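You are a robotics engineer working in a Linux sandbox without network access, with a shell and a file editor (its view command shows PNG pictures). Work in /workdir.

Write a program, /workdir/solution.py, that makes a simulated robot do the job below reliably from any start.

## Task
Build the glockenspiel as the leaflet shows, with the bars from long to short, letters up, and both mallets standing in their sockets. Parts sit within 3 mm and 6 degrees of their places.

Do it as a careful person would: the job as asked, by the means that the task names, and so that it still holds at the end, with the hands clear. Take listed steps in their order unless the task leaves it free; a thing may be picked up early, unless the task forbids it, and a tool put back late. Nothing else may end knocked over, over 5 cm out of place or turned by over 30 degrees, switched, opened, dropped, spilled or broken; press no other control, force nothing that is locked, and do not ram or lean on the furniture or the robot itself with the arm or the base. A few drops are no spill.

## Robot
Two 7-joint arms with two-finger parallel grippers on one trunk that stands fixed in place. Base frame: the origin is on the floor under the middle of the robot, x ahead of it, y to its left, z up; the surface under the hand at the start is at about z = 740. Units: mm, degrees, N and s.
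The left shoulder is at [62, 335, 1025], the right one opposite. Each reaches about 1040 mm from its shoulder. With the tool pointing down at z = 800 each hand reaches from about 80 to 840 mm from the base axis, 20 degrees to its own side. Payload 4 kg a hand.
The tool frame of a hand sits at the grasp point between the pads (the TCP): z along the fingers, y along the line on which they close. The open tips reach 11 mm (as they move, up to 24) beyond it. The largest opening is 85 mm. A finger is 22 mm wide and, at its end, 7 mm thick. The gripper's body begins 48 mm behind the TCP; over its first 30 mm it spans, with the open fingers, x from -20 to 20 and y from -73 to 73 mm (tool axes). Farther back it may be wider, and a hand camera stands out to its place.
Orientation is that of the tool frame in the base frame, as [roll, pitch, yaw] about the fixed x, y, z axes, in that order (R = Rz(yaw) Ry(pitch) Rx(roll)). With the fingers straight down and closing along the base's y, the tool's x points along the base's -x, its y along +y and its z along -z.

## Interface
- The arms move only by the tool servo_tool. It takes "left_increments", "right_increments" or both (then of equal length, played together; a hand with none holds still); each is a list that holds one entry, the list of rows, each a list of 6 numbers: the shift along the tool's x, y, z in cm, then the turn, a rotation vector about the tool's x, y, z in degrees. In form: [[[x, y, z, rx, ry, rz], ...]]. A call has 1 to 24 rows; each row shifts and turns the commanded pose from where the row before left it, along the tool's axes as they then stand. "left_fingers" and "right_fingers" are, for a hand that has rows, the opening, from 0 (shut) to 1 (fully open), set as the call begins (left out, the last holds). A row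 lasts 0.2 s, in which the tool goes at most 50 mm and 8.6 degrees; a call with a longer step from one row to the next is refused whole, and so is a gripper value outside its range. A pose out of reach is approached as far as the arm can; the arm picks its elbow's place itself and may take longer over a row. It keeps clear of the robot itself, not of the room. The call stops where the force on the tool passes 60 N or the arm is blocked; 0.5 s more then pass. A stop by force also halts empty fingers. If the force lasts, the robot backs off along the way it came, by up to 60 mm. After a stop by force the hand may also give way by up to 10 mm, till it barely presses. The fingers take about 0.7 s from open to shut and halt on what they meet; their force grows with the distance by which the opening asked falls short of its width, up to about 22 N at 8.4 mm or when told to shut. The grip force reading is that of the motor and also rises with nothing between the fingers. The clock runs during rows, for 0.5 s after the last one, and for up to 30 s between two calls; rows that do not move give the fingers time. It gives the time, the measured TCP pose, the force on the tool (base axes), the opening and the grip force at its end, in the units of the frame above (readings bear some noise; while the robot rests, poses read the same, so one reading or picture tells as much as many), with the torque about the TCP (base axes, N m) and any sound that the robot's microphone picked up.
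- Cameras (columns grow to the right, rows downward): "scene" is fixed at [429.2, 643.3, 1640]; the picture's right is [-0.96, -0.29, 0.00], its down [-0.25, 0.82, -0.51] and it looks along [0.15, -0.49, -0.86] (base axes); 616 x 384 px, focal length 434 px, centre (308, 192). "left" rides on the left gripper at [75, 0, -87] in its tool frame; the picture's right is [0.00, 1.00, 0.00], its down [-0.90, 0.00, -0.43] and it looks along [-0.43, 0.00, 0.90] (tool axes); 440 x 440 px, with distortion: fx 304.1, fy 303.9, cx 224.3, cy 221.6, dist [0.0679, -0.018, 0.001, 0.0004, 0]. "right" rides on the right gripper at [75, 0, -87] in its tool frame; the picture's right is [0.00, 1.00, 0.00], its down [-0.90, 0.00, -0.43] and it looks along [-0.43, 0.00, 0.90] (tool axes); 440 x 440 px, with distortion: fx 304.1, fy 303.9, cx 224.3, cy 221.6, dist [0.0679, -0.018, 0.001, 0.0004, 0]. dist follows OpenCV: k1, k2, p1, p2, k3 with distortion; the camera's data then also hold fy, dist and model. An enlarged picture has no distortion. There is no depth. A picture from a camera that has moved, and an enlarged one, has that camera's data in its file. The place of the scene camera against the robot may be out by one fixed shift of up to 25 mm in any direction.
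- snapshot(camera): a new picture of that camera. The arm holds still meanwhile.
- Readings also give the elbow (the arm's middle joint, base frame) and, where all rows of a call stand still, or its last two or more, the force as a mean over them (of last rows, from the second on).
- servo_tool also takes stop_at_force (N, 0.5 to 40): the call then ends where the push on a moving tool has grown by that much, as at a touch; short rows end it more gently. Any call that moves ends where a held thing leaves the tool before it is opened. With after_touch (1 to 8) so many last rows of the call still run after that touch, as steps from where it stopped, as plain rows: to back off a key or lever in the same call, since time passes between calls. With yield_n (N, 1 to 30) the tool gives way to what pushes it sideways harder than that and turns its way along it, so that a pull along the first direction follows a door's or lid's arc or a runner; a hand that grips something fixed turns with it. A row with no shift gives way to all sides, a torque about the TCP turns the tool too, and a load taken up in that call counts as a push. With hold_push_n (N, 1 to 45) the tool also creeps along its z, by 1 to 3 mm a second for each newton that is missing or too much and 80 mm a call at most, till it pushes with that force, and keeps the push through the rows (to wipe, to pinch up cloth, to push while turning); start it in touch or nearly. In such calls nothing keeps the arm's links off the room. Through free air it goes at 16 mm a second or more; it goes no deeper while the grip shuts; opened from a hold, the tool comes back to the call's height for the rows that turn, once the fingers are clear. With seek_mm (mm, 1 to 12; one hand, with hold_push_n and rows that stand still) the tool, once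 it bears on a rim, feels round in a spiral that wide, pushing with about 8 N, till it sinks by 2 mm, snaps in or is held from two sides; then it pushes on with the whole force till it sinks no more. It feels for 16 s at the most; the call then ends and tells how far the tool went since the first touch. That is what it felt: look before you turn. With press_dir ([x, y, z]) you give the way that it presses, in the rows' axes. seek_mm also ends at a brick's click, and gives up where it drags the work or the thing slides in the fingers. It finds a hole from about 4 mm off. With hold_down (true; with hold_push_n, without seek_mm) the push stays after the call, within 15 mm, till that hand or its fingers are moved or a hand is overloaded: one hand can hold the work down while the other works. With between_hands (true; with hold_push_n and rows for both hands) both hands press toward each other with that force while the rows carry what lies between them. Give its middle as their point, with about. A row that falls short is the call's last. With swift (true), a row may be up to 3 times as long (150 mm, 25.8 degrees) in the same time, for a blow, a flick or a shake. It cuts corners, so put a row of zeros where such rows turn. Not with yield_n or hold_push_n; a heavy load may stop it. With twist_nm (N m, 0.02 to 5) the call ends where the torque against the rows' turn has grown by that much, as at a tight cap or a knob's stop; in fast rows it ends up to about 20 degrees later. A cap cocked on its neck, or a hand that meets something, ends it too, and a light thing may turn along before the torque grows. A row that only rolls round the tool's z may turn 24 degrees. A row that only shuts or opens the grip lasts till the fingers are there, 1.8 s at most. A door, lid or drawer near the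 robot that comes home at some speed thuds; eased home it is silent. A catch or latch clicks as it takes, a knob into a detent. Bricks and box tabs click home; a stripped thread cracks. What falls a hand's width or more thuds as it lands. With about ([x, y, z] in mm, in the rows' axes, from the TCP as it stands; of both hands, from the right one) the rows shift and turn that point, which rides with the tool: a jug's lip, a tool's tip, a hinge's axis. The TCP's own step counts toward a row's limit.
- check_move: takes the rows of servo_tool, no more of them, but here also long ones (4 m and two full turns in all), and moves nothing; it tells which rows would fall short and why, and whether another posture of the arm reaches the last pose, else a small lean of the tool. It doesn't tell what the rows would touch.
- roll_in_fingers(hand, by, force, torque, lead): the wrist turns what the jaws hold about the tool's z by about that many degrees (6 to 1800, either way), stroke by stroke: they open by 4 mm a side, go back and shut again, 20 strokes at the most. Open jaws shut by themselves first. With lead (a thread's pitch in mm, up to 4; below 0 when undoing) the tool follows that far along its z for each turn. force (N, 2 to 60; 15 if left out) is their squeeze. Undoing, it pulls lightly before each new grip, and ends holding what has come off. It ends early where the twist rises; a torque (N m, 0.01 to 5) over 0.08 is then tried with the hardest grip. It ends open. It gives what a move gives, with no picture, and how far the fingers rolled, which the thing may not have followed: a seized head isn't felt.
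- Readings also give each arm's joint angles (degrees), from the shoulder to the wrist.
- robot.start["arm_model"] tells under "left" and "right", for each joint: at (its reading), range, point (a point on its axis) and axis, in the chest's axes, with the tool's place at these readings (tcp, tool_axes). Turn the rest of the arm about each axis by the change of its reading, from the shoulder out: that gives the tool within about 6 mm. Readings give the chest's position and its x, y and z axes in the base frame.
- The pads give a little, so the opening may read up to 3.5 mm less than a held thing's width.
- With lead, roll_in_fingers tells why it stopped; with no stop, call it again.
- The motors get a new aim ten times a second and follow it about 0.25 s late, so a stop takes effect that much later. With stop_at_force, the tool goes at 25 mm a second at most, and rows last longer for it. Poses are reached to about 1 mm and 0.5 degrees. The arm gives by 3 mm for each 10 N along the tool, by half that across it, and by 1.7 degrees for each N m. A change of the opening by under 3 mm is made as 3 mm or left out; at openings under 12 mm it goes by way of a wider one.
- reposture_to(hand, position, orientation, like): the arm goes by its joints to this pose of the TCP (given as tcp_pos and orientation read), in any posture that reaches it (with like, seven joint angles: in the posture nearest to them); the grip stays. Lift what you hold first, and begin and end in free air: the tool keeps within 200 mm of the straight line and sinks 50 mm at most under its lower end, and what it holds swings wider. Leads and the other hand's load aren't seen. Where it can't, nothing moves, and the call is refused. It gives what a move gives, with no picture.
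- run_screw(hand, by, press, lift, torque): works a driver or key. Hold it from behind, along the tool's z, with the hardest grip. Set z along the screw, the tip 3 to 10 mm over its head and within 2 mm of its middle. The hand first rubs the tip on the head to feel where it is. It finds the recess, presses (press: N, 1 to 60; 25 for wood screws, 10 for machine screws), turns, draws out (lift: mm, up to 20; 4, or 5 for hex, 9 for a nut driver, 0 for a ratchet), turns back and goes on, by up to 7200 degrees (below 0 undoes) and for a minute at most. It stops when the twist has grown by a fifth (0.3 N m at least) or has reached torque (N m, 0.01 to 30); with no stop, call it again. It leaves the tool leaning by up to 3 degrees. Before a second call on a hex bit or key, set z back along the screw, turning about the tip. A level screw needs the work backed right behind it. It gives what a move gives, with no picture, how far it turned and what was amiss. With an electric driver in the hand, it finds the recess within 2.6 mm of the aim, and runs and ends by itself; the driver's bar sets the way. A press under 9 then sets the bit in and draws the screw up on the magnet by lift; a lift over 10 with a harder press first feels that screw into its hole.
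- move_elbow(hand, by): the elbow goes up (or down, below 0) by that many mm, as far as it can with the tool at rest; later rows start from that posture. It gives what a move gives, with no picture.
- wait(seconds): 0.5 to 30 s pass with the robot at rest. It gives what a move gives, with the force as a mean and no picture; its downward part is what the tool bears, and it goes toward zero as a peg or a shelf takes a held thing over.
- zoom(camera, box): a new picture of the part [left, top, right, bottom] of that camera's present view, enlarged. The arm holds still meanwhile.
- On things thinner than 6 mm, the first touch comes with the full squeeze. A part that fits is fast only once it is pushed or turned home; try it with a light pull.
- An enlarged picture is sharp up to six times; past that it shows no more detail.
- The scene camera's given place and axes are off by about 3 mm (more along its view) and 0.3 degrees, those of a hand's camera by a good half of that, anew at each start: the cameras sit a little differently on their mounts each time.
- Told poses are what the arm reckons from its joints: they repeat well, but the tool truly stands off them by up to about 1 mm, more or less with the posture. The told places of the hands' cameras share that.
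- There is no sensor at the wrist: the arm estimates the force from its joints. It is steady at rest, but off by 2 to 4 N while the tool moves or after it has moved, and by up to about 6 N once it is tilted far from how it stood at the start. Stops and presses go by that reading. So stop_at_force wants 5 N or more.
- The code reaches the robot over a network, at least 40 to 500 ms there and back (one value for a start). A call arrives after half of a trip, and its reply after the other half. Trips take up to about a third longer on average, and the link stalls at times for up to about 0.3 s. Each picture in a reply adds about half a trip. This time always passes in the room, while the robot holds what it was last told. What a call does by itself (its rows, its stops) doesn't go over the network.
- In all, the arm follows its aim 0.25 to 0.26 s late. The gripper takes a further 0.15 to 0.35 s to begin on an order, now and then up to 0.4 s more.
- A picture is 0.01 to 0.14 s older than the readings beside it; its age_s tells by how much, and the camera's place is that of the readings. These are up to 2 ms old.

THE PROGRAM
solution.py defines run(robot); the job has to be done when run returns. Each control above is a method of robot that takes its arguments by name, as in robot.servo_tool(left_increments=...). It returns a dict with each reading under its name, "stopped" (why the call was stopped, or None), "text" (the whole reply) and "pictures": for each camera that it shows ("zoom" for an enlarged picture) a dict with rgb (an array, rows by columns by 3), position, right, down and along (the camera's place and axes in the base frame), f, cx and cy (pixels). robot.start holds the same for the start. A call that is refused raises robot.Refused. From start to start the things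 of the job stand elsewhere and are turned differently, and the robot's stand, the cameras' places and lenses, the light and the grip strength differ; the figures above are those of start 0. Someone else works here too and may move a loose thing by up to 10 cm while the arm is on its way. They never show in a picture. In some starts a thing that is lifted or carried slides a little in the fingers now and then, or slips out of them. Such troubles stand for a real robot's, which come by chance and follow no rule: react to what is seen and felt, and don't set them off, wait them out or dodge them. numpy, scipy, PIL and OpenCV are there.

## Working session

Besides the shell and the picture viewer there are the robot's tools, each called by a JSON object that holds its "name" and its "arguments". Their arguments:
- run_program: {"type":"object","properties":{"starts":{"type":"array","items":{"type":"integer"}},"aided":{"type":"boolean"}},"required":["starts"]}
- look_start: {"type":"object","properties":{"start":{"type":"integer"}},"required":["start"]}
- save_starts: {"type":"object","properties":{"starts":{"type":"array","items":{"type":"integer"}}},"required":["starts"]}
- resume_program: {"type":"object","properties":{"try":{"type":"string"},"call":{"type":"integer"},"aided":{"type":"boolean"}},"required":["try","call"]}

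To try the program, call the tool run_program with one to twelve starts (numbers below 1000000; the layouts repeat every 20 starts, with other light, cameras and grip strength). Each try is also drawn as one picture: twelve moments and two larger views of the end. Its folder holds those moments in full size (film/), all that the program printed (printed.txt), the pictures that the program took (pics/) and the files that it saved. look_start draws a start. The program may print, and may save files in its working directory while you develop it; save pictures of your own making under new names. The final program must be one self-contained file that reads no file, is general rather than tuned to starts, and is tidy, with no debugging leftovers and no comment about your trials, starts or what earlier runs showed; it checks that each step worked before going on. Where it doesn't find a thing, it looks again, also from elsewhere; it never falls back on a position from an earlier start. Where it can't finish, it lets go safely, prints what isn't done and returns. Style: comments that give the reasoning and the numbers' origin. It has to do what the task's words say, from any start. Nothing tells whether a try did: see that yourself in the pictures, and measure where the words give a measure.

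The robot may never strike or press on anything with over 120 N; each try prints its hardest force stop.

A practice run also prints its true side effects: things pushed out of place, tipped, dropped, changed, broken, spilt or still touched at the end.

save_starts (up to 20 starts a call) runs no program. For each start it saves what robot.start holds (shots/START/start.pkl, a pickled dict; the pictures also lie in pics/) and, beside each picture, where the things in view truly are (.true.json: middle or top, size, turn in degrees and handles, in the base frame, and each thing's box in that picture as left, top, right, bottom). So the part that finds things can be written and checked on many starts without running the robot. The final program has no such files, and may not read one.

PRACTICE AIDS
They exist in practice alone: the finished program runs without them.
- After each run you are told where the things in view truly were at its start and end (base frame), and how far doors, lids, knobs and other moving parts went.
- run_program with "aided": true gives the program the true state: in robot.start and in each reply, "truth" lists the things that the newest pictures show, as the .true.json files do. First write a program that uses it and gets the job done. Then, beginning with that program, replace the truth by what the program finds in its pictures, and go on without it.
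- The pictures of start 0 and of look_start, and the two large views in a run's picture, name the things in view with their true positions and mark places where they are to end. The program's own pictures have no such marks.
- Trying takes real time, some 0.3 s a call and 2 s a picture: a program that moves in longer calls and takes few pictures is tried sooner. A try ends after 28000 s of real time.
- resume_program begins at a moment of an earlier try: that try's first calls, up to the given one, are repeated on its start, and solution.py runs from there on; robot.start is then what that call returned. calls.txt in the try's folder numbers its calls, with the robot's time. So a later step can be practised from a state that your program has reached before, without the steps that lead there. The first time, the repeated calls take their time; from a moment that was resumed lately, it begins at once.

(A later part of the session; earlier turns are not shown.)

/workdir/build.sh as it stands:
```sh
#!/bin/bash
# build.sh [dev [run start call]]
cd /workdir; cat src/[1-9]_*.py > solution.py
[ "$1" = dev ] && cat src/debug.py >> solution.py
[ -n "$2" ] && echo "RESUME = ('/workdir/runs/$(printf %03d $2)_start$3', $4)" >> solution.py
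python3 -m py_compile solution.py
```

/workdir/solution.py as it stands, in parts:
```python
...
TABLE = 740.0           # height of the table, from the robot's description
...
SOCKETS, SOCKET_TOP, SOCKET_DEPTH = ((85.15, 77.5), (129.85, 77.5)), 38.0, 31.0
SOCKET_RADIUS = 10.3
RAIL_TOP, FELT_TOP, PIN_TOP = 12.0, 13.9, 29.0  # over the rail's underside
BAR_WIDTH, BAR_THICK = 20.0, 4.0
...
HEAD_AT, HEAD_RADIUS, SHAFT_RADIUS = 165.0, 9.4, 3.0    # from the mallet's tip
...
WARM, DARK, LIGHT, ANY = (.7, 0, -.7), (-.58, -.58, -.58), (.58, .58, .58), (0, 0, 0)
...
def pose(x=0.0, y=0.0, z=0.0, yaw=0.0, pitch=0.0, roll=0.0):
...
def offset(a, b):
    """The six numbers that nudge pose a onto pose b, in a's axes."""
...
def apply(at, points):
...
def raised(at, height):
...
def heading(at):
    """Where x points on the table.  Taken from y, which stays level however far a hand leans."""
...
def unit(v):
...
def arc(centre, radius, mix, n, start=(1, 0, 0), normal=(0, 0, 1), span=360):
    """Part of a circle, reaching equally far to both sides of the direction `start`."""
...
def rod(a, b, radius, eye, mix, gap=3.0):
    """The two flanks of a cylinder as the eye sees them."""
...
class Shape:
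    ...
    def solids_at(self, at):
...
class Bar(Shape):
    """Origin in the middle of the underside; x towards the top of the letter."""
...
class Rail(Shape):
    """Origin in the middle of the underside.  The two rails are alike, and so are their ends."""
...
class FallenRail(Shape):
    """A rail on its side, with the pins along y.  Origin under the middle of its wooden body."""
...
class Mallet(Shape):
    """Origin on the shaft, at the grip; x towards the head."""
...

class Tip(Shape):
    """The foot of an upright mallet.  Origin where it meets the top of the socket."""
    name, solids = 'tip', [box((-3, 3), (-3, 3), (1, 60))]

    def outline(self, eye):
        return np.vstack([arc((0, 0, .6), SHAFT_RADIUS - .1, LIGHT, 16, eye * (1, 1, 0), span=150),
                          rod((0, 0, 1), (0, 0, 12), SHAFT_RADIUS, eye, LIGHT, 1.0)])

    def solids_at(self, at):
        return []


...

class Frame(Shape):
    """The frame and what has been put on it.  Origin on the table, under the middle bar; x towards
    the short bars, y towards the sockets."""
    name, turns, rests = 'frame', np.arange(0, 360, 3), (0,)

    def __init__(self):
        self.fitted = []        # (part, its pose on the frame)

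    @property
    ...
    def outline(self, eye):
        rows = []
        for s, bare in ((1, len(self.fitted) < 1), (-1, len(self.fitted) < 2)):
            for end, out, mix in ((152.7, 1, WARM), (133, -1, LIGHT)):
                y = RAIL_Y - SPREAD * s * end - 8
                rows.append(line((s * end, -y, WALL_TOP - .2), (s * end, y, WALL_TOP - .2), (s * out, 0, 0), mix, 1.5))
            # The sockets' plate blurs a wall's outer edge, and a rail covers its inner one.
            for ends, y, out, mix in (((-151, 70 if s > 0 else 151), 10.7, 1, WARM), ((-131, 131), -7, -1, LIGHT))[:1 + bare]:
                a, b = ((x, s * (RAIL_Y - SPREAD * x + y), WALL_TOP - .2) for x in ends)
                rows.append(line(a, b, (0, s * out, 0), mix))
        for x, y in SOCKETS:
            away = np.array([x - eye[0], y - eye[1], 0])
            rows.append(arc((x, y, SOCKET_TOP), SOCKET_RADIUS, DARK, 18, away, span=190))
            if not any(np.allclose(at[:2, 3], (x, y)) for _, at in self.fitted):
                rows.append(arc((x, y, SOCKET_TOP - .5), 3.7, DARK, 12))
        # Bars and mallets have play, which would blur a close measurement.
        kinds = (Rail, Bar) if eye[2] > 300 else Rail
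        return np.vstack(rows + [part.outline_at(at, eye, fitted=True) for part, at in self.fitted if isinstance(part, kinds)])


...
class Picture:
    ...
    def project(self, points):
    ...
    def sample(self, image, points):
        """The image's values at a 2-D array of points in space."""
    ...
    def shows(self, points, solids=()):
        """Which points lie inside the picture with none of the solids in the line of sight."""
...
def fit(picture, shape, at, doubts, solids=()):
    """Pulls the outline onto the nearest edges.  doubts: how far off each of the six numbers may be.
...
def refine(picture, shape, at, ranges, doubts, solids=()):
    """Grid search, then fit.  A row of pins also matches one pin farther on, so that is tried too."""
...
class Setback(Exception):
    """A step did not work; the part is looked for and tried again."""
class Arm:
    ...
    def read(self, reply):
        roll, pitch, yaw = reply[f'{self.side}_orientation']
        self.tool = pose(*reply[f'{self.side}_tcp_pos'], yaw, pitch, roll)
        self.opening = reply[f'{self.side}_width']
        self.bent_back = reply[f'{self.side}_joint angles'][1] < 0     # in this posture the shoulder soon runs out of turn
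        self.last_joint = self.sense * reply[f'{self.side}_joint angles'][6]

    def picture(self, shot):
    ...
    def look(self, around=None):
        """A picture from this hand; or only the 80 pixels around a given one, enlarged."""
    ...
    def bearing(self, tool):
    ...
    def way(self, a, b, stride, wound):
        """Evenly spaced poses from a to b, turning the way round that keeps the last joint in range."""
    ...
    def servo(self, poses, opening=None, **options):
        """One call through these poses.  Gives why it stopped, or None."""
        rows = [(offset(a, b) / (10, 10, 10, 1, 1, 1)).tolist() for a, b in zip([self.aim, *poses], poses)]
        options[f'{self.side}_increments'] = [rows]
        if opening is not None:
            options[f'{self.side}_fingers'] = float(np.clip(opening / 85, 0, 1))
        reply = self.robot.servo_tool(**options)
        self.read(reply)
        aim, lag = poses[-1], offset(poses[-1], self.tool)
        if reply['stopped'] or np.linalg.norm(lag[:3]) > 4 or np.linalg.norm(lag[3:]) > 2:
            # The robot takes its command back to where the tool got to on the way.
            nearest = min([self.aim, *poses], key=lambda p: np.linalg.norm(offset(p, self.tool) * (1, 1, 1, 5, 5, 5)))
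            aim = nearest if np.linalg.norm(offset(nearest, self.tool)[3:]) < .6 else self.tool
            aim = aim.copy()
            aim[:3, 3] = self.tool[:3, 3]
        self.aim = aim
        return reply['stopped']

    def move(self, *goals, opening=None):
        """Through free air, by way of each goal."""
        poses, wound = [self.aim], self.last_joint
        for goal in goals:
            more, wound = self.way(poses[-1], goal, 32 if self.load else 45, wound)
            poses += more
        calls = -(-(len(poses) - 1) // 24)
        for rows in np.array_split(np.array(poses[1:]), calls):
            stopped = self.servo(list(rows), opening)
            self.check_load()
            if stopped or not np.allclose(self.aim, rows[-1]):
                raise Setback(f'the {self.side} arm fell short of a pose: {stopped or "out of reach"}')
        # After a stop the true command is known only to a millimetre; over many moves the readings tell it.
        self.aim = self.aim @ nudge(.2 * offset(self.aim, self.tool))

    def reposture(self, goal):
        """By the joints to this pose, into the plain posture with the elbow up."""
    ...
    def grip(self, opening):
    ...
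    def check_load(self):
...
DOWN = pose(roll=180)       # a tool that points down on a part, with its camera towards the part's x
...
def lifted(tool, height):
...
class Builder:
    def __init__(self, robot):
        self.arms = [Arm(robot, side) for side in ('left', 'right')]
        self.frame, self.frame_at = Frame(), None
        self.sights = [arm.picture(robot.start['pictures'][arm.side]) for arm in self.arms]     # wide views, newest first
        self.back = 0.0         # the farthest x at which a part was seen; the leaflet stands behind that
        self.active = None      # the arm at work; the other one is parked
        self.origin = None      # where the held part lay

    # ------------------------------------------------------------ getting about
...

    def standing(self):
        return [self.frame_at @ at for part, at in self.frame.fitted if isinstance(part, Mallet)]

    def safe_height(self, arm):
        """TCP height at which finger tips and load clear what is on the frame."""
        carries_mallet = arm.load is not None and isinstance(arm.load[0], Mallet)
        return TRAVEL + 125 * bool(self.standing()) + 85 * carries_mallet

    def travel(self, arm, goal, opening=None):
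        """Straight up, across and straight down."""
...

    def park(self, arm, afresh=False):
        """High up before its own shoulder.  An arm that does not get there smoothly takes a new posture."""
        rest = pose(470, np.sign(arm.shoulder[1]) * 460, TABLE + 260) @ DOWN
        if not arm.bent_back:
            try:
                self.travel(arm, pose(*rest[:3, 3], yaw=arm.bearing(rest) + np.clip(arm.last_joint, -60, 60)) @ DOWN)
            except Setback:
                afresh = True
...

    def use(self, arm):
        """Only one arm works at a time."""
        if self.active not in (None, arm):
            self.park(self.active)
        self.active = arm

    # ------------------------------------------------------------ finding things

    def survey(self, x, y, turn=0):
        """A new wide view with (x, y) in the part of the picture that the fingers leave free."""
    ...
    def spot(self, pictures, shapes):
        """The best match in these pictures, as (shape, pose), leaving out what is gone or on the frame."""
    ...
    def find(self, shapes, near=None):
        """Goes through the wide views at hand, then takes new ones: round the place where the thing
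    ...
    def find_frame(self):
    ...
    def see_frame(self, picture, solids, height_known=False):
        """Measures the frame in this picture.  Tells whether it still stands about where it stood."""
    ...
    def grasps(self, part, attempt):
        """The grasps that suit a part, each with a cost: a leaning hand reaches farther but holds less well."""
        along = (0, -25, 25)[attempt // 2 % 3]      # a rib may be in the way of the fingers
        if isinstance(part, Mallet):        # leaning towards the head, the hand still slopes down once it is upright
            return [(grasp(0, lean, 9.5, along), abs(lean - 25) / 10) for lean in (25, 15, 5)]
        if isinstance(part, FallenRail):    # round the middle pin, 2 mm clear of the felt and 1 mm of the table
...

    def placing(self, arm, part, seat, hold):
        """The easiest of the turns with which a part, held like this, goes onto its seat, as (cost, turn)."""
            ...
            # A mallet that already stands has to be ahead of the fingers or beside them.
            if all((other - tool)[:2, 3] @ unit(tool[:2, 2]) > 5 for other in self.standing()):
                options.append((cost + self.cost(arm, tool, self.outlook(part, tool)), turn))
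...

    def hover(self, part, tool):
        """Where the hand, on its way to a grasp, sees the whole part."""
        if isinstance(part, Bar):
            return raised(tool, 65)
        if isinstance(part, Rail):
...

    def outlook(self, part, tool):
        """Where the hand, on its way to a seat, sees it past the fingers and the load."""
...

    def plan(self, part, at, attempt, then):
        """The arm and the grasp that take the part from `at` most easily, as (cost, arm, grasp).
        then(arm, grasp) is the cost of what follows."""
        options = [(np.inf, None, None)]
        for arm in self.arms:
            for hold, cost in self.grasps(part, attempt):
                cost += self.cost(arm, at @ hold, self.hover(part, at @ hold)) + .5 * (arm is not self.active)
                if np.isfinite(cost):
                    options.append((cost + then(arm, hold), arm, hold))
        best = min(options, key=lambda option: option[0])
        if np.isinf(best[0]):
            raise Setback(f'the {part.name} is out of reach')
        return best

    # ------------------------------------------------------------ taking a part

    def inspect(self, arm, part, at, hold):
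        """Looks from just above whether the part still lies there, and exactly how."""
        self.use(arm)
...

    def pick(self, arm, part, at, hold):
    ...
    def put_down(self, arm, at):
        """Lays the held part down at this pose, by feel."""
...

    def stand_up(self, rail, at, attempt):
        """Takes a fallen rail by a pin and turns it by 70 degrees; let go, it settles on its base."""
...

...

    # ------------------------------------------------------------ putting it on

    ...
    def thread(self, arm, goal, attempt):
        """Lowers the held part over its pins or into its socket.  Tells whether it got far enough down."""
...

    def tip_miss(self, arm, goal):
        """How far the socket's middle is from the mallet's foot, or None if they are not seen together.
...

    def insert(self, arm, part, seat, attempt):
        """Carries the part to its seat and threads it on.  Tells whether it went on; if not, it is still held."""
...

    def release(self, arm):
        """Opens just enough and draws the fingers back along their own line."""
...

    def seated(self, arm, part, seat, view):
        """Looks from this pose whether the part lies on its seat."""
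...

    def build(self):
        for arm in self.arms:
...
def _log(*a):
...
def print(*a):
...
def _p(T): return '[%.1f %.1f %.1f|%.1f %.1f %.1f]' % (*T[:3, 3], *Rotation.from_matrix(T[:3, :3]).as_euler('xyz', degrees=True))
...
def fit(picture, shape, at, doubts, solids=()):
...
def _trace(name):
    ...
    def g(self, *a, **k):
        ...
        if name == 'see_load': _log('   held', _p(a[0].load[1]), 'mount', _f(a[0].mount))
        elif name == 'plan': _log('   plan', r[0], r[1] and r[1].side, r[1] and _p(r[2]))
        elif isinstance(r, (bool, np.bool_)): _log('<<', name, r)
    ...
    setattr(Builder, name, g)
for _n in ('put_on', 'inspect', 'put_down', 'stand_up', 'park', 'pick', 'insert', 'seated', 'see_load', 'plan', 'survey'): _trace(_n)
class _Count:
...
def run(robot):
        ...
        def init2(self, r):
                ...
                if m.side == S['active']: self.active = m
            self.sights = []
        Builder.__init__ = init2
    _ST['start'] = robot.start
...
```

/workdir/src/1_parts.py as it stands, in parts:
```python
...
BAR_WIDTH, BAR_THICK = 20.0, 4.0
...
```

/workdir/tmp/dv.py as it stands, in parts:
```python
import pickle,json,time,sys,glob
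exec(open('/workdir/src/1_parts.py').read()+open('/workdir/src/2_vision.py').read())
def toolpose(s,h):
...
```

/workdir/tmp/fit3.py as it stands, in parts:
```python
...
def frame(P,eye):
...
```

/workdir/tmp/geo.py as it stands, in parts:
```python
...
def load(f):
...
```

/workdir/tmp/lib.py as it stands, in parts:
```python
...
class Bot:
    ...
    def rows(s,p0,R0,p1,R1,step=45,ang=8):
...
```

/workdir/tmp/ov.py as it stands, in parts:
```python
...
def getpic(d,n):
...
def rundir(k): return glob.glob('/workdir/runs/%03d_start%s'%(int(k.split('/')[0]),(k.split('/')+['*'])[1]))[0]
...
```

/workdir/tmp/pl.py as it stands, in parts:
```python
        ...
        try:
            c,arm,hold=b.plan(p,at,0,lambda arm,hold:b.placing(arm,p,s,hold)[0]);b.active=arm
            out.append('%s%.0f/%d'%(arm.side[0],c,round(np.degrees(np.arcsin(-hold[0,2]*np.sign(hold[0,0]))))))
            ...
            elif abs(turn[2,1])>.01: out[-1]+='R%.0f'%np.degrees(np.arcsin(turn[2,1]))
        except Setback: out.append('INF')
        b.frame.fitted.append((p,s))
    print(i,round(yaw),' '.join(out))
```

```bash
cd /workdir && cat > tmp/ed.py <<'E'
def sub(path, old, new):
    s=open(path).read(); assert s.count(old)==1, (path, s.count(old), old); open(path,'w').write(s.replace(old,new))
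def between(path, a, b, new):
    s=open(path).read(); i=s.index(a); j=s.index(b,i); open(path,'w').write(s[:i]+new+s[j:])
P,V,A,B,D=['/workdir/src/%s.py'%n for n in('1_parts','2_vision','3_arm','4_build','debug')]
E
python3 - <<'E'
exec(open('/workdir/tmp/ed.py').read())
between(P,"class Tip(Shape):","class Frame(Shape):",'''class Foot(Shape):
    """The lower end of an upright mallet, as far as it shows.  Origin on its axis, at the top of the socket."""
    name = "mallet's foot"

    def outline(self, eye):
        return np.vstack([arc((0, 0, .6), SHAFT_RADIUS - .1, LIGHT, 16, eye * (1, 1, 0), span=150),
                          rod((0, 0, 1), (0, 0, 12), SHAFT_RADIUS, eye, LIGHT, 1.0)])


''')
sub(P,"SOCKET_RADIUS = 10.3\n","")
sub(P,"SOCKET_TOP), SOCKET_RADIUS, DARK","SOCKET_TOP), 10.3, DARK")

sub(A,"""        self.bent_back = reply[f'{self.side}_joint angles'][1] < 0     # in this posture the shoulder soon runs out of turn
        self.last_joint = self.sense * reply[f'{self.side}_joint angles'][6]
""","""        joints = reply[f'{self.side}_joint angles']
        self.bent_back = min(joints[1], joints[5]) < 0      # shoulder or wrist: their neighbours soon run out of turn
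        self.last_joint = self.sense * joints[6]
""")
sub(A,"""        if reply['stopped'] or np.linalg.norm(lag[:3]) > 4 or np.linalg.norm(lag[3:]) > 2:
            # The robot takes its command back to where the tool got to on the way.
""","""        give = 10 if 'stop_at_force' in options else 4      # an arm that presses on something lags without failing
        if reply['stopped'] or np.linalg.norm(lag[:3]) > give or np.linalg.norm(lag[3:]) > 2:
            # The robot takes its command back to where the tool got to on the way.
""")
sub(A,"""            self.check_load()
            if stopped or not np.allclose(self.aim, rows[-1]):
""","""            self.check_load()
            miss = offset(self.aim, rows[-1])
            if not stopped and 0.01 < np.linalg.norm(miss * (1, 1, 1, 3, 3, 3)) < 20:     # a small miss can be made up
                stopped = self.servo([rows[-1]])
            if stopped or not np.allclose(self.aim, rows[-1]):
""")

sub(B,"""        self.origin = None      # where the held part lay
""","""        self.origin = None      # where the part in hand was last known to lie
        self.standing = []      # the seats at which a mallet has been let go
""")
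between(B,"    def standing(self):","    def safe_height","")
sub(B,"125 * bool(self.standing())","125 * bool(self.standing)")
sub(B,"""            if all((other - tool)[:2, 3] @ unit(tool[:2, 2]) > 5 for other in self.standing()):""",
"""            if all((self.frame_at @ other - tool)[:2, 3] @ unit(tool[:2, 2]) > 5 for other in self.standing if other is not seat):""")
sub(B,"""        if self.active not in (None, arm):
            self.park(self.active)
        self.active = arm
""","""        if self.active not in (None, arm):
            self.park(self.active)
        self.active = arm
        if arm.bent_back and not arm.load:
            self.park(arm)
""")
between(B,"    def park(self, arm","    def use(",'''    def park(self, arm):
        """High up before its own shoulder.  An arm that does not get there smoothly takes a new posture."""
        rest = pose(470, np.sign(arm.shoulder[1]) * 460, TABLE + 260) @ DOWN
        try:
            if arm.bent_back:
                arm.move(lifted(arm.aim, self.safe_height(arm)))
            else:
                self.travel(arm, pose(*rest[:3, 3], yaw=arm.bearing(rest) + np.clip(arm.last_joint, -60, 60)) @ DOWN)
            if not arm.bent_back:
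                return
        except Setback as setback:
            print(setback)
        arm.reposture(rest)

''')
between(B,"    def plan(self","    # ------------------------------------------------------------ taking",'''    def plan(self, part, at, attempt, then):
        """The arm and the grasp that take the part from `at` most easily, or None if there are none.
        then(arm, grasp) is the cost of what follows."""
        best, choice = np.inf, None
        for arm in self.arms:
            for hold, cost in self.grasps(part, attempt):
                cost += self.cost(arm, at @ hold, self.hover(part, at @ hold)) + .5 * (arm is not self.active)
                if cost < best and (cost := cost + then(arm, hold)) < best:
                    best, choice = cost, (arm, hold)
        return choice

''')
between(B,"    def stand_up(self","    # ------------------------------------------------------------ putting",'''    def free_spot(self, part):
        """A pose on bare table, with room for the fingers, as near as can be to where both arms reach best."""
        (left, _, _), (right, _, _) = np.sort([apply(middle, np.outer((-1, 1), half)) for middle, half in part.solids], axis=0)[[0, -1], [0, 1]]
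        room = np.stack(np.meshgrid(np.arange(left - 12, right + 16, 4), np.arange(-40, 41, 4), 0), -1).reshape(-1, 3)
        spots = sorted(((x, y, yaw) for x in range(340, 680, 15) for y in range(-210, 211, 15) for yaw in range(-90, 90, 30)),
                       key=lambda spot: np.hypot(spot[0] - 440, spot[1]) + abs(spot[2]) / 3)
        for picture in self.survey(self.frame_at[0, 3] - 40, 0):
            _, saturation, brightness = cv2.split(picture.hsv)
            bare = np.float32((saturation < .15) & (brightness > .65 * np.percentile(brightness, 85)))     # white, or in light shade
            for x, y, yaw in spots:
                points = apply(pose(x, y, TABLE, yaw), room)
                if picture.sample(bare, points[None]).min() > .5 and picture.shows(points).all():
                    return pose(x, y, TABLE + part.rests[1], yaw)
        raise Setback(f'there is no room to lay the {part.name} down')

    def shift(self, part, at, target, attempt):
        """Moves a part from one pose to another, to be taken anew there."""
        choice = self.plan(part, at, attempt, lambda arm, hold: self.cost(arm, target @ hold))
        if choice is None:
            raise Setback(f'the {part.name} is out of reach')
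        arm, hold = choice
        self.pick(arm, part, self.inspect(arm, part, at, hold, by_letter=False), hold)
        self.put_down(arm, target)
        self.origin = target

    def fetch(self, part, seat, attempt):
        """Finds the part and takes it in a grasp that also suits its seat.  Tells whether it is in hand: a part
        that lies badly is first laid down better."""
        shape, at = self.find([part, FallenRail()] if isinstance(part, Rail) else [part], self.origin)
        self.origin = at
        if shape is not part:       # turned by 70 degrees about the edge of its base, a fallen rail settles upright
            edge = pose(0, -RAIL_TOP / 2)
            self.shift(shape, at, at @ edge @ pose(roll=70) @ np.linalg.inv(edge), attempt)
            return False
        for _ in range(2):          # the close look may show the letter the other way round
            choice = self.plan(part, at, attempt, lambda arm, hold: self.placing(arm, part, seat, hold)[0])
            if choice is None:      # neither arm reaches both the part and its seat
                self.shift(part, at, self.free_spot(part), attempt)
                return False
            arm, hold = choice
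            before, at = at, self.inspect(arm, part, at, hold)
            if before[:3, 0] @ at[:3, 0] > 0:
                self.pick(arm, part, at, hold)
                return True
        return False

''')
sub(B,"def inspect(self, arm, part, at, hold):","def inspect(self, arm, part, at, hold, by_letter=True):")
sub(B,"""        if isinstance(part, Bar):
            side = letter_side""","""        if isinstance(part, Bar) and by_letter:
            side = letter_side""")
between(B,"    def tip_miss(self","    def insert(",'''    def see_foot(self, arm, goal):
        """Where the held mallet meets the height of the socket's top, or None if it does not end there.
        How far away the tip is hardly shows in a picture, but once it stands on the rim its height tells."""
        top = pose(*apply(goal, Mallet.tip + (SOCKET_DEPTH, 0, 0)), yaw=heading(arm.tool))
        picture = arm.look(around=arm.look().project(top[:3, 3]))
        at, quality = refine(picture, Foot(), top, (8, 3, 0, 0, 0, 0), (2, 2, 0, 0, 0, 0))
        return at[:3, 3] if quality > .5 else None

''')
between(B,"        if isinstance(part, Mallet):\n            for _ in range(3):","    def release(",'''        for _ in range(3 if isinstance(part, Mallet) else 0):
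            foot = self.see_foot(arm, goal)
            if down or foot is None:        # beside the socket it would go down as far, but show more of itself
                down = down and foot is not None
                break
            shift = (foot - apply(arm.tool @ arm.load[1], part.tip)) * (1, 1, 0)
            arm.load = part, np.linalg.inv(arm.tool) @ pose(*shift) @ arm.tool @ arm.load[1]
            arm.move(raised(arm.aim, 8))
            down = self.thread(arm, goal, attempt)
        if not down:
            arm.move(raised(arm.aim, 45))
        return down

''')
between(B,"    def seated(self","    def build(",'''    def shows_seated(self, picture, part, seat, height_known):
        """Whether frame and part, each measured in this picture, belong together."""
        if not self.see_frame(picture, part.solids_at(self.frame_at @ seat), height_known):
            return False
        wanted = self.frame_at @ seat
        at, quality = fit(picture, part, wanted, (2, 2, 2, 2, 2, 1), self.frame.solids_at(self.frame_at))
        points = [part.tip, part.head] if isinstance(part, Mallet) else part.holes
        return quality > .6 and np.linalg.norm(apply(at, points) - apply(wanted, points), axis=1).max() < 4.5

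    def seated(self, arm, part, seat):
        """Lets go and tells whether the part stays on its seat.  A no is checked from two more sides."""
        view, self.origin = self.outlook(part, arm.aim), self.frame_at @ seat
        if isinstance(part, Mallet):
            self.standing.append(seat)
        try:
            self.release(arm)
            for tool in (view, raised(view, 30) @ pose(y=20)):
                arm.move(tool, opening=60)
                if self.shows_seated(arm.look(), part, seat, height_known=True):
                    return True
        except Setback as setback:
            self.clear_up(setback)
        self.find_frame()
        return self.shows_seated(self.sights[0], part, seat, height_known=False)

    def put_on(self, part, seat):
        """Tells whether the part got onto its seat."""
        self.origin = None
        for attempt in range(10):
            try:
                if not self.fetch(part, seat, attempt):
                    continue
                if not any(self.insert(self.active, part, seat, k) for k in range(4)):
                    raise Setback(f'the {part.name} does not go on')
                if not self.seated(self.active, part, seat):
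                    raise Setback(f'the {part.name} does not sit right')
                self.frame.fitted.append((part, seat))
                return True
            except Setback as setback:
                self.clear_up(setback)
        return False

    def clear_up(self, setback):
        """After a setback: lays back what is still held, and gets the hand up and out of the way."""
        print(setback)
        arm = self.active
        if arm is None:
            return
        try:
            if arm.load:
                self.put_down(arm, self.origin)
            elif arm.opening < 25:      # shut on nothing, or on something unforeseen: look for the part round here
                self.origin = arm.tool
                arm.grip(arm.opening + 10)
            arm.move(lifted(arm.aim, self.safe_height(arm)))
        except Setback as another:
            print(another)
            self.park(arm)

''')
sub(D,"'stand_up', 'park'","'shift', 'shows_seated', 'thread', 'park'")
sub(D,"_log('   plan', r[0], r[1] and r[1].side, r[1] and _p(r[2]))","_log('   plan', r and r[0].side, r and _p(r[1]))")
sub(D,"            self.sights = []\n","            self.sights = []; self.standing = [x for p, x in self.frame.fitted if isinstance(p, Mallet)]\n")
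s=open('/workdir/tmp/pl.py').read()
s=s.replace("c,arm,hold=b.plan(p,at,0,lambda arm,hold:b.placing(arm,p,s,hold)[0]);b.active=arm","arm,hold=b.plan(p,at,0,lambda arm,hold:b.placing(arm,p,s,hold)[0]);b.active=arm;c=b.cost(arm,at@hold,b.hover(p,at@hold))+b.placing(arm,p,s,hold)[0]").replace("except Setback:","except TypeError:").replace("        b.frame.fitted.append((p,s))","        b.frame.fitted.append((p,s));b.standing+=[s]*isinstance(p,Mallet)")
open('/workdir/tmp/pl.py','w').write(s)
E
./build.sh dev && python3 tmp/pl.py 0 19 && python3 - <<'E'
exec(open('/workdir/solution.py').read().split('# ================= dev')[0])
for part in Bar(0),Mallet(),Rail():
    print(np.sort([apply(middle, np.outer((-1, 1), half)) for middle, half in part.solids], axis=0)[[0, -1], [0, 1]])
E
```

```text
0 -40 r0/0 r0/0 l0/0 l0/0 l0/0 l0/0 l0/0 l0/0 l0/0 l0/0 l0/0 l2/0R-4 l4/-10R-7 r0/25h-25 r0/25h79
19 151 r0/0 r0/0 INF r3/0 r1/0 r0/0 l0/0 l0/0 l0/0 l0/0 l0/0 l0/0 l0/0 r0/25h-59 r0/25h105
[[-65. -10.   0.]
 [ 65.  10.   4.]]
[[-96.   -5.4  -5.4]
 [ 70.4   5.4   5.4]]
[[-152.5   -6.9    0. ]
 [ 152.5    6.9   12. ]]
```

{"name": "run_program", "arguments": {"starts": [19,14,0,4]}}

```text
start 19: the program ran to its end; ended at 797 s after 412 calls; force stops 0; side effects: none; picture: runs/015_start19/film.png
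truly, at the start (base frame, mm): glockenspiel frame middle [575.0, -79.0, 763.0], turned 151.0 degrees; pin rail middle [594.0, -324.0, 768.0], turned 5.0 degrees; pin rail middle [533.0, -391.0, 768.0], turned -2.0 degrees; long red chime bar middle [650.0, 218.0, 756.0], turned -89.0 degrees; long orange chime bar middle [486.0, 214.0, 756.0], turned -89.0 degrees; long yellow chime bar middle [455.0, -285.0, 756.0], turned -92.0 degrees; long green chime bar middle [489.0, 114.0, 756.0], turned -89.0 degrees; teal chime bar middle [648.0, 318.0, 756.0], turned -89.0 degrees; blue chime bar middle [484.0, 314.0, 756.0], turned -89.0 degrees; purple chime bar middle [653.0, 118.0, 756.0], turned -89.0 degrees; short red chime bar middle [488.0, 164.0, 756.0], turned -89.0 degrees; short orange chime bar middle [649.0, 268.0, 756.0], turned -89.0 degrees; short yellow chime bar middle [485.0, 264.0, 756.0], turned -89.0 degrees; short green chime bar middle [652.0, 168.0, 756.0], turned -89.0 degrees; wooden mallet middle [528.0, -443.0, 757.0], turned -92.0 degrees; wooden mallet middle [526.0, -488.0, 757.0], turned -92.0 degrees
truly, at the end (base frame, mm): glockenspiel frame middle [574.0, -79.0, 763.0], turned 151.0 degrees; pin rail middle [599.0, -34.0, 784.0], turned 154.0 degrees; pin rail middle [571.0, -84.0, 784.0], turned -32.0 degrees; long red chime bar middle [692.0, -119.0, 786.0], turned 151.0 degrees; long orange chime bar middle [671.0, -108.0, 786.0], turned 151.0 degrees; long yellow chime bar middle [649.0, -94.0, 786.0], turned 151.0 degrees; long green chime bar middle [628.0, -83.0, 786.0], turned 151.0 degrees; teal chime bar middle [606.0, -72.0, 786.0], turned 151.0 degrees; blue chime bar middle [586.0, -59.0, 786.0], turned 151.0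 degrees; purple chime bar middle [564.0, -48.0, 786.0], turned 151.0 degrees; short red chime bar middle [542.0, -36.0, 786.0], turned 151.0 degrees; short orange chime bar middle [521.0, -23.0, 786.0], turned 151.0 degrees; short yellow chime bar middle [499.0, -12.0, 786.0], turned 151.0 degrees; short green chime bar middle [478.0, 1.0, 786.0], turned 151.0 degrees; wooden mallet middle [434.0, -66.0, 834.0], turned -138.0 degrees; wooden mallet middle [473.0, -88.0, 834.0], turned 26.0 degrees
the right arm fell short of a pose: out of reach
the right arm fell short of a pose: out of reach
the right arm fell short of a pose: out of reach
the mallet slipped out of the fingers
The glockenspiel is built.

start 14: the program ran to its end; ended at 778 s after 292 calls; force stops 0; side effects: none; picture: runs/015_start14/film.png
truly, at the start (base frame, mm): glockenspiel frame middle [633.0, -32.0, 763.0], turned -169.0 degrees; pin rail middle [629.0, -211.0, 747.0], turned 3.0 degrees; pin rail middle [629.0, -360.0, 768.0], turned 4.0 degrees; long red chime bar middle [687.0, 265.0, 756.0], turned -90.0 degrees; long orange chime bar middle [523.0, 265.0, 756.0], turned -90.0 degrees; long yellow chime bar middle [540.0, -263.0, 756.0], turned -86.0 degrees; long green chime bar middle [523.0, 165.0, 756.0], turned -90.0 degrees; teal chime bar middle [687.0, 365.0, 756.0], turned -90.0 degrees; blue chime bar middle [523.0, 365.0, 756.0], turned -90.0 degrees; purple chime bar middle [687.0, 165.0, 756.0], turned -90.0 degrees; short red chime bar middle [523.0, 215.0, 756.0], turned -90.0 degrees; short orange chime bar middle [687.0, 315.0, 756.0], turned -90.0 degrees; short yellow chime bar middle [523.0, 315.0, 756.0], turned -90.0 degrees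; short green chime bar middle [687.0, 215.0, 756.0], turned -90.0 degrees; wooden mallet middle [630.0, -412.0, 757.0], turned -86.0 degrees; wooden mallet middle [633.0, -457.0, 757.0], turned -86.0 degrees
truly, at the end (base frame, mm): glockenspiel frame middle [632.0, -34.0, 763.0], turned -169.0 degrees; pin rail middle [626.0, -221.0, 754.0], turned 5.0 degrees; pin rail middle [578.0, -12.0, 781.0], turned -1.0 degrees; long red chime bar middle [687.0, 265.0, 756.0], turned -90.0 degrees; long orange chime bar middle [523.0, 265.0, 756.0], turned -90.0 degrees; long yellow chime bar middle [540.0, -262.0, 756.0], turned -88.0 degrees; long green chime bar middle [523.0, 165.0, 756.0], turned -90.0 degrees; teal chime bar middle [687.0, 365.0, 756.0], turned -90.0 degrees; blue chime bar middle [523.0, 365.0, 756.0], turned -90.0 degrees; purple chime bar middle [687.0, 165.0, 756.0], turned -90.0 degrees; short red chime bar middle [523.0, 215.0, 756.0], turned -90.0 degrees; short orange chime bar middle [687.0, 315.0, 756.0], turned -90.0 degrees; short yellow chime bar middle [523.0, 315.0, 756.0], turned -90.0 degrees; short green chime bar middle [687.0, 215.0, 756.0], turned -90.0 degrees; wooden mallet middle [630.0, -413.0, 757.0], turned -86.0 degrees; wooden mallet middle [634.0, -458.0, 757.0], turned -86.0 degrees
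the frame is not to be seen
the pin rail no longer lies where it was seen
the pin rail no longer lies where it was seen
the frame is not to be seen
Not put on: pin rail, 130 mm red bar, 125 mm orange bar, 120 mm yellow bar, 115 mm green bar, 110 mm teal bar, 105 mm blue bar, 100 mm purple bar, 95 mm red bar, 90 mm orange bar, 85 mm yellow bar, 80 mm green bar, mallet, mallet

start 0: the program ran to its end; ended at 1423 s after 626 calls; force stops 0; side effects: none; picture: runs/015_start0/film.png
truly, at the start (base frame, mm): glockenspiel frame middle [611.0, 57.0, 763.0], turned -40.0 degrees; pin rail middle [600.0, -219.0, 768.0], turned -7.0 degrees; pin rail middle [594.0, -269.0, 768.0], turned -7.0 degrees; long red chime bar middle [686.0, 371.0, 756.0], turned -92.0 degrees; long orange chime bar middle [522.0, 376.0, 756.0], turned -92.0 degrees; long yellow chime bar middle [525.0, -157.0, 756.0], turned -97.0 degrees; long green chime bar middle [519.0, 277.0, 756.0], turned -92.0 degrees; teal chime bar middle [689.0, 471.0, 756.0], turned -92.0 degrees; blue chime bar middle [525.0, 476.0, 756.0], turned -92.0 degrees; purple chime bar middle [683.0, 271.0, 756.0], turned -92.0 degrees; short red chime bar middle [520.0, 326.0, 756.0], turned -92.0 degrees; short orange chime bar middle [687.0, 421.0, 756.0], turned -92.0 degrees; short yellow chime bar middle [523.0, 426.0, 756.0], turned -92.0 degrees; short green chime bar middle [684.0, 321.0, 756.0], turned -92.0 degrees; wooden mallet middle [586.0, -321.0, 757.0], turned -97.0 degrees; wooden mallet middle [580.0, -366.0, 757.0], turned -97.0 degrees
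truly, at the end (base frame, mm): glockenspiel frame middle [612.0, 56.0, 763.0], turned -40.0 degrees; pin rail middle [616.0, 61.0, 784.0], turned 137.0 degrees; pin rail middle [579.0, 17.0, 784.0], turned 143.0 degrees; blue chime bar middle [598.0, 38.0, 786.0], turned -40.0 degrees; purple chime bar middle [617.0, 23.0, 786.0], turned -39.0 degrees; short red chime bar middle [635.0, 7.0, 786.0], turned -40.0 degrees; short orange chime bar middle [654.0, -9.0, 786.0], turned -39.0 degrees; short yellow chime bar middle [674.0, -24.0, 786.0], turned -40.0 degrees; short green chime bar middle [693.0, -39.0, 786.0], turned -40.0 degrees; wooden mallet middle [711.0, 45.0, 834.0], turned -104.0 degrees; wooden mallet middle [747.0, 14.0, 834.0], turned -22.0 degrees; closet door middle [477.0, -666.0, 1056.0], slid to 880.0 (shut 0.0, open 880.0); chime bar board middle [604.0, 374.0, 747.0], turned -92.0 degrees; rail and mallet board middle [596.0, -267.0, 748.0], turned -97.0 degrees
truly, parts that move: closet door slides from 0 (shut) to 880 (open) mm: 880 at the start, 880 to 880 on the way, 880 at the end
the right arm fell short of a pose: out of reach
the right arm fell short of a pose: out of reach
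the right arm fell short of a pose: out of reach
the mallet is not to be seen
the right arm fell short of a pose: out of reach
the mallet is not to be seen
the right arm fell short of a pose: out of reach
the mallet is not to be seen
the right arm fell short of a pose: out of reach
the mallet is not to be seen
the right arm fell short of a pose: out of reach
the mallet is not to be seen
the right arm fell short of a pose: out of reach
the mallet is not to be seen
the mallet slipped out of the fingers
The glockenspiel is built.

start 4: the program ran to its end; ended at 532 s after 279 calls; force stops 0; side effects: none; picture: runs/015_start4/film.png
truly, at the start (base frame, mm): glockenspiel frame middle [607.0, -65.0, 763.0], turned 4.0 degrees; pin rail middle [647.0, -274.0, 768.0], turned 5.0 degrees; pin rail middle [606.0, -359.0, 768.0], turned -7.0 degrees; long red chime bar middle [670.0, 265.0, 756.0], turned -92.0 degrees; long orange chime bar middle [506.0, 271.0, 756.0], turned -92.0 degrees; long yellow chime bar middle [537.0, -247.0, 756.0], turned -97.0 degrees; long green chime bar middle [503.0, 171.0, 756.0], turned -92.0 degrees; teal chime bar middle [674.0, 365.0, 756.0], turned -92.0 degrees; blue chime bar middle [510.0, 371.0, 756.0], turned -92.0 degrees; purple chime bar middle [667.0, 165.0, 756.0], turned -92.0 degrees; short red chime bar middle [505.0, 221.0, 756.0], turned -92.0 degrees; short orange chime bar middle [672.0, 315.0, 756.0], turned -92.0 degrees; short yellow chime bar middle [508.0, 321.0, 756.0], turned -92.0 degrees; short green chime bar middle [669.0, 215.0, 756.0], turned -92.0 degrees; wooden mallet middle [598.0, -411.0, 757.0], turned -97.0 degrees; wooden mallet middle [592.0, -455.0, 757.0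], turned -97.0 degrees
truly, at the end (base frame, mm): glockenspiel frame middle [605.0, -65.0, 763.0], turned 4.0 degrees; pin rail middle [605.0, -58.0, 784.0], turned 0.0 degrees; pin rail middle [608.0, -116.0, 784.0], turned 7.0 degrees; long red chime bar middle [484.0, -95.0, 786.0], turned 4.0 degrees; long orange chime bar middle [508.0, -93.0, 786.0], turned 3.0 degrees; long yellow chime bar middle [532.0, -91.0, 786.0], turned 4.0 degrees; long green chime bar middle [558.0, -90.0, 786.0], turned 4.0 degrees; teal chime bar middle [583.0, -89.0, 786.0], turned -177.0 degrees; blue chime bar middle [606.0, -88.0, 786.0], turned 4.0 degrees; purple chime bar middle [632.0, -86.0, 786.0], turned 4.0 degrees; short orange chime bar middle [672.0, 315.0, 756.0], turned -92.0 degrees; short yellow chime bar middle [508.0, 321.0, 756.0], turned -92.0 degrees; short green chime bar middle [669.0, 215.0, 756.0], turned -92.0 degrees; wooden mallet middle [598.0, -411.0, 757.0], turned -97.0 degrees; wooden mallet middle [592.0, -455.0, 757.0], turned -97.0 degrees; rail and mallet board middle [607.0, -356.0, 748.0], turned -97.0 degrees
the 95 mm red bar slipped out of the fingers
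the 95 mm red bar lies on its face
the 95 mm red bar lies on its face
the 95 mm red bar lies on its face
the 95 mm red bar lies on its face
the 95 mm red bar lies on its face
the 95 mm red bar lies on its face
the 95 mm red bar lies on its face
the 95 mm red bar lies on its face
the 95 mm red bar lies on its face
Not put on: 95 mm red bar, 90 mm orange bar, 85 mm yellow bar, 80 mm green bar, mallet, mallet
```

```bash
cd /workdir
grep -B6 -A22 'slipped' runs/015_start4/log.txt | grep -v -e STATE -e '>> ' | sed 's/ q \[.*\] ey/ ey/' | cut -c1-230; grep -e 'inspect 110' -e 'locate 110' runs/015_start4/log.txt | cut -c1-150
```

```text
  434   fit 54 see_load 95 mm red bar q=0.90 [504.1 219.6 797.4|-0.1 0.6 -2.1] moved [0.09 0.13 -0.13 0.00 0.61 0.04]
  434    held [-1.4 0.6 23.0|-180.0 -10.7 -0.0] mount [-0.46 0.95 2.98]
  438 servo 231 move r 16 [571.0 70.8 855.7|180.0 -10.1 40.7] lag [189.93 -74.20 23.74 -9.54 -0.57 51.95] w 0.0 F [0.2, 2.2, 1.9] ey -181 stopped in row 8 (right hand): the held thing left the tool; the commanded pose is now the m
  438 PRINT the 95 mm red bar slipped out of the fingers
  439 servo 232 grip r 1 [570.9 70.9 855.6|180.0 -10.1 40.7] lag [-0.03 -0.14 0.10 0.00 0.00 -0.00] w 10.0 F [0.1, 2.4, 1.8] ey -180  
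  440 servo 233 move r 1 [570.9 70.9 855.6|180.0 -10.1 40.7] lag [-0.03 -0.14 0.10 -0.00 0.00 -0.00] w 10.0 F [0.1, 2.3, 1.8] ey -180  
  444 servo 234 move r 8 [495.7 70.2 1035.8|179.9 -14.9 0.0] lag [-0.88 0.60 -0.27 -0.10 -0.10 -0.00] w 84.8 F [-0.6, -0.1, 0.9] ey -172  
  444 look 55 right [495.7 70.2 1035.8|179.9 -14.9 0.0] 84.8
  444   fit 55 locate 95 mm red bar q=0.91 [557.9 108.1 744.6|0.0 0.0 6.7] moved [-0.06 0.95 -9.41 0.00 0.00 0.69]
  444    plan right [0.0 0.0 19.6|180.0 0.0 0.0]
  449 servo 236 move r 7 [558.0 108.0 828.1|-179.9 -0.1 6.6] lag [0.12 0.14 1.04 0.10 0.10 0.09] w 34.0 F [-0.6, 1.5, 0.3] ey -109  
  449 look 56 right [558.0 108.0 828.1|-179.9 -0.1 6.6] 34.0
  449   fit 56 inspect 95 mm red bar q=1.00 [557.9 108.7 738.1|0.0 0.0 6.8] moved [-1.94 0.54 -6.51 -0.00 -0.00 0.14]
  449 PRINT the 95 mm red bar lies on its face
  451 servo 238 move r 1 [557.7 108.4 854.6|-179.9 -0.2 6.5] lag [-0.16 -0.32 0.40 0.08 0.18 0.17] w 34.0 F [1.7, 1.5, 1.7] ey -113  
  454 servo 239 move r 7 [483.5 108.0 1036.0|-179.8 -14.9 0.1] lag [0.08 0.12 -0.22 0.23 -0.10 -0.10] w 85.2 F [-1.0, 0.5, -0.2] ey -149  
  454 look 57 right [483.5 108.0 1036.0|-179.8 -14.9 0.1] 85.2
  454   fit 57 locate 95 mm red bar q=0.64 [557.6 108.8 745.4|0.0 0.0 6.9] moved [-0.57 -0.82 -8.61 0.00 0.00 -0.63]
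  454   fit 57 locate 95 mm red bar q=1.00 [558.6 108.9 736.4|0.0 0.0 6.7] moved [-0.17 -0.86 -3.65 0.00 0.00 0.73]
  454    plan right [0.0 0.0 19.6|180.0 0.0 0.0]
  304   fit 36 locate 110 mm teal bar q=1.00 [670.1 366.3 753.7|-0.0 -0.0 -2.0] moved [0.14 -0.73 -0.31 -0.00 -0.00 -0.54]
  308   fit 37 inspect 110 mm teal bar q=0.98 [670.3 365.3 753.5|-0.0 -0.0 -2.0] moved [-0.75 0.03 -0.20 -0.00 -0.00 -0.01]
  310   fit 38 inspect 110 mm teal bar q=1.00 [670.3 365.2 754.3|0.0 0.0 178.1] moved [0.03 0.13 0.27 -0.00 0.00 0.10]
```

View /workdir/runs/015_start4/film.png

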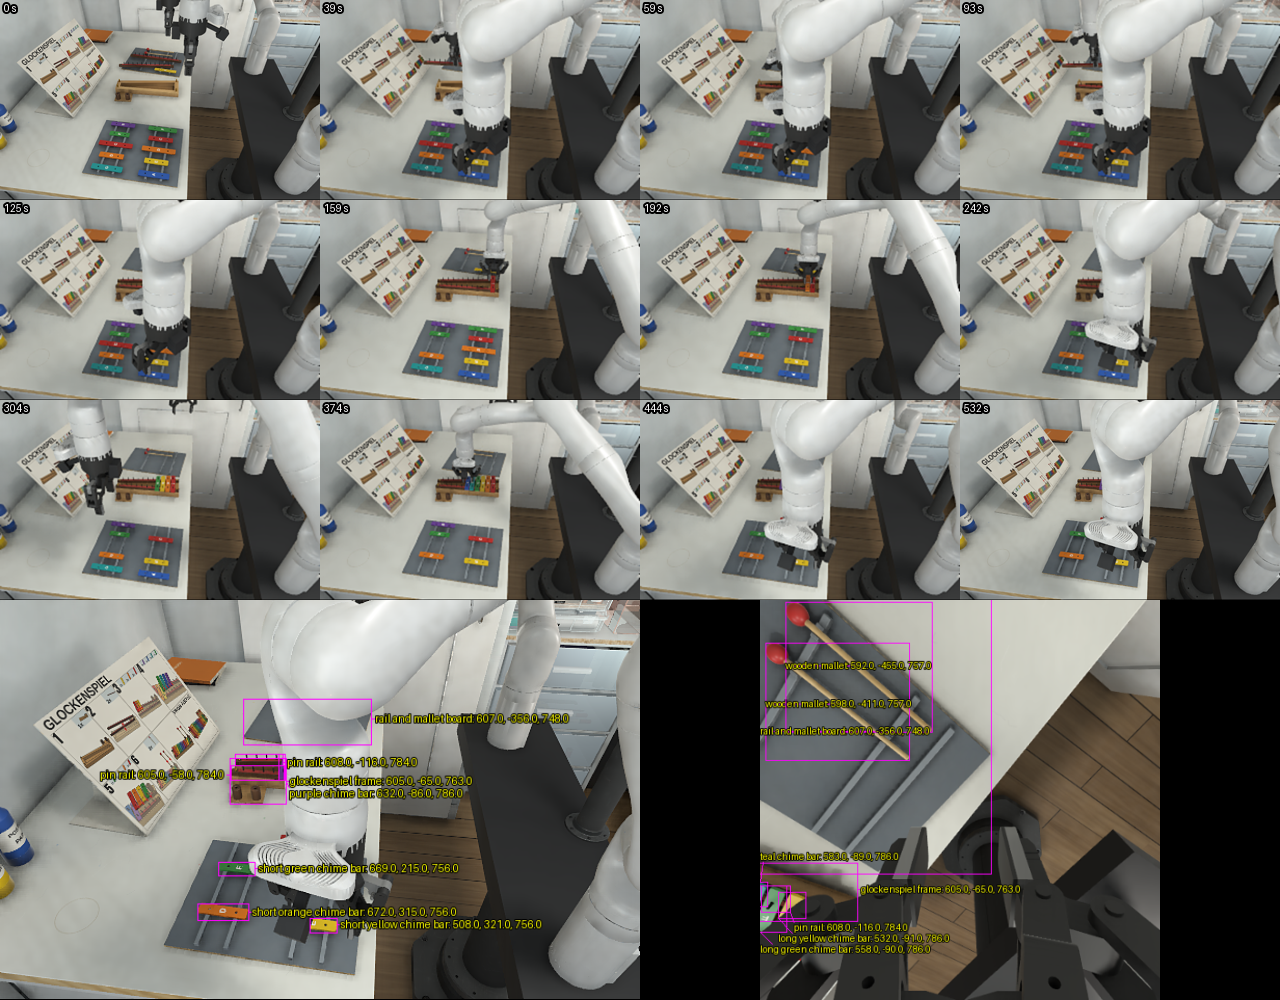

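```bash
cd /workdir && python3 tmp/ov.py 15/4 0.8 3 56 37 38; grep -e 'held thing left' runs/015_start*/log.txt | sed 's/ q \[.*\] ey/ ey/' | cut -c1-330; cat > tmp/t4.py <<'E'
# letter scores of all inspect pictures
import sys
exec(open('/workdir/tmp/ov.py').read().split("if __name__")[0])
rows=[]
for k in sys.argv[1:]:
    d=rundir(k);F=pickle.load(open(d+'/fits.pkl','rb'));row=[];seen=set()
    for f in F:
        if f[1]=='inspect' and f[2][0]=='Bar' and f[2][1] not in seen and f[5]>.7:
            seen.add(f[2][1]);p=getpic(d,f[0]);at=f[4]
            up, left = np.meshgrid(np.arange(11, -11, -.25), np.arange(8, -8, -.25), indexing='ij')
            patch = p.sample(p.rgb, apply(at, np.stack([up, left, np.full_like(up, BAR_THICK)], -1)))
            w=patch.min(2)/(patch.max(2)+.02);ink=w>(np.percentile(w,25)+.9)/2
            row.append(np.vstack([np.uint8(np.clip(patch[:,:,::-1]*255,0,255)),np.uint8(ink[...,None]*np.ones(3)*255)]))
    row+=[row[0]*0]*(11-len(row));rows.append(np.hstack(row))
cv2.imwrite('/workdir/tmp/b.png',np.vstack(rows))
E
python3 tmp/t4.py 15/4 13/3 15/19; python3 -c "
import cv2,numpy as np
a,b=cv2.imread('tmp/a.png'),cv2.imread('tmp/b.png');b=cv2.copyMakeBorder(b,0,0,0,a.shape[1]-b.shape[1],0)
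cv2.imwrite('tmp/a.png',np.vstack([a,b]))"
```

```text
runs/015_start0/log.txt: 1354 servo 591 move r 16 [548.9 -256.1 1064.6|-179.9 17.7 10.4] lag [-165.15 -104.83 -208.71 -6.15 7.14 -16.03] w 0.0 F [-0.1, 0.9, -0.1] ey -313 stopped in row 4 (right hand): the held thing left the tool; the commanded pose is now the measured one ['heard: thud, thud']
runs/015_start4/log.txt:  438 servo 231 move r 16 [571.0 70.8 855.7|180.0 -10.1 40.7] lag [189.93 -74.20 23.74 -9.54 -0.57 51.95] w 0.0 F [0.2, 2.2, 1.9] ey -181 stopped in row 8 (right hand): the held thing left the tool; the commanded pose is now the measured one ['heard: thud']
```

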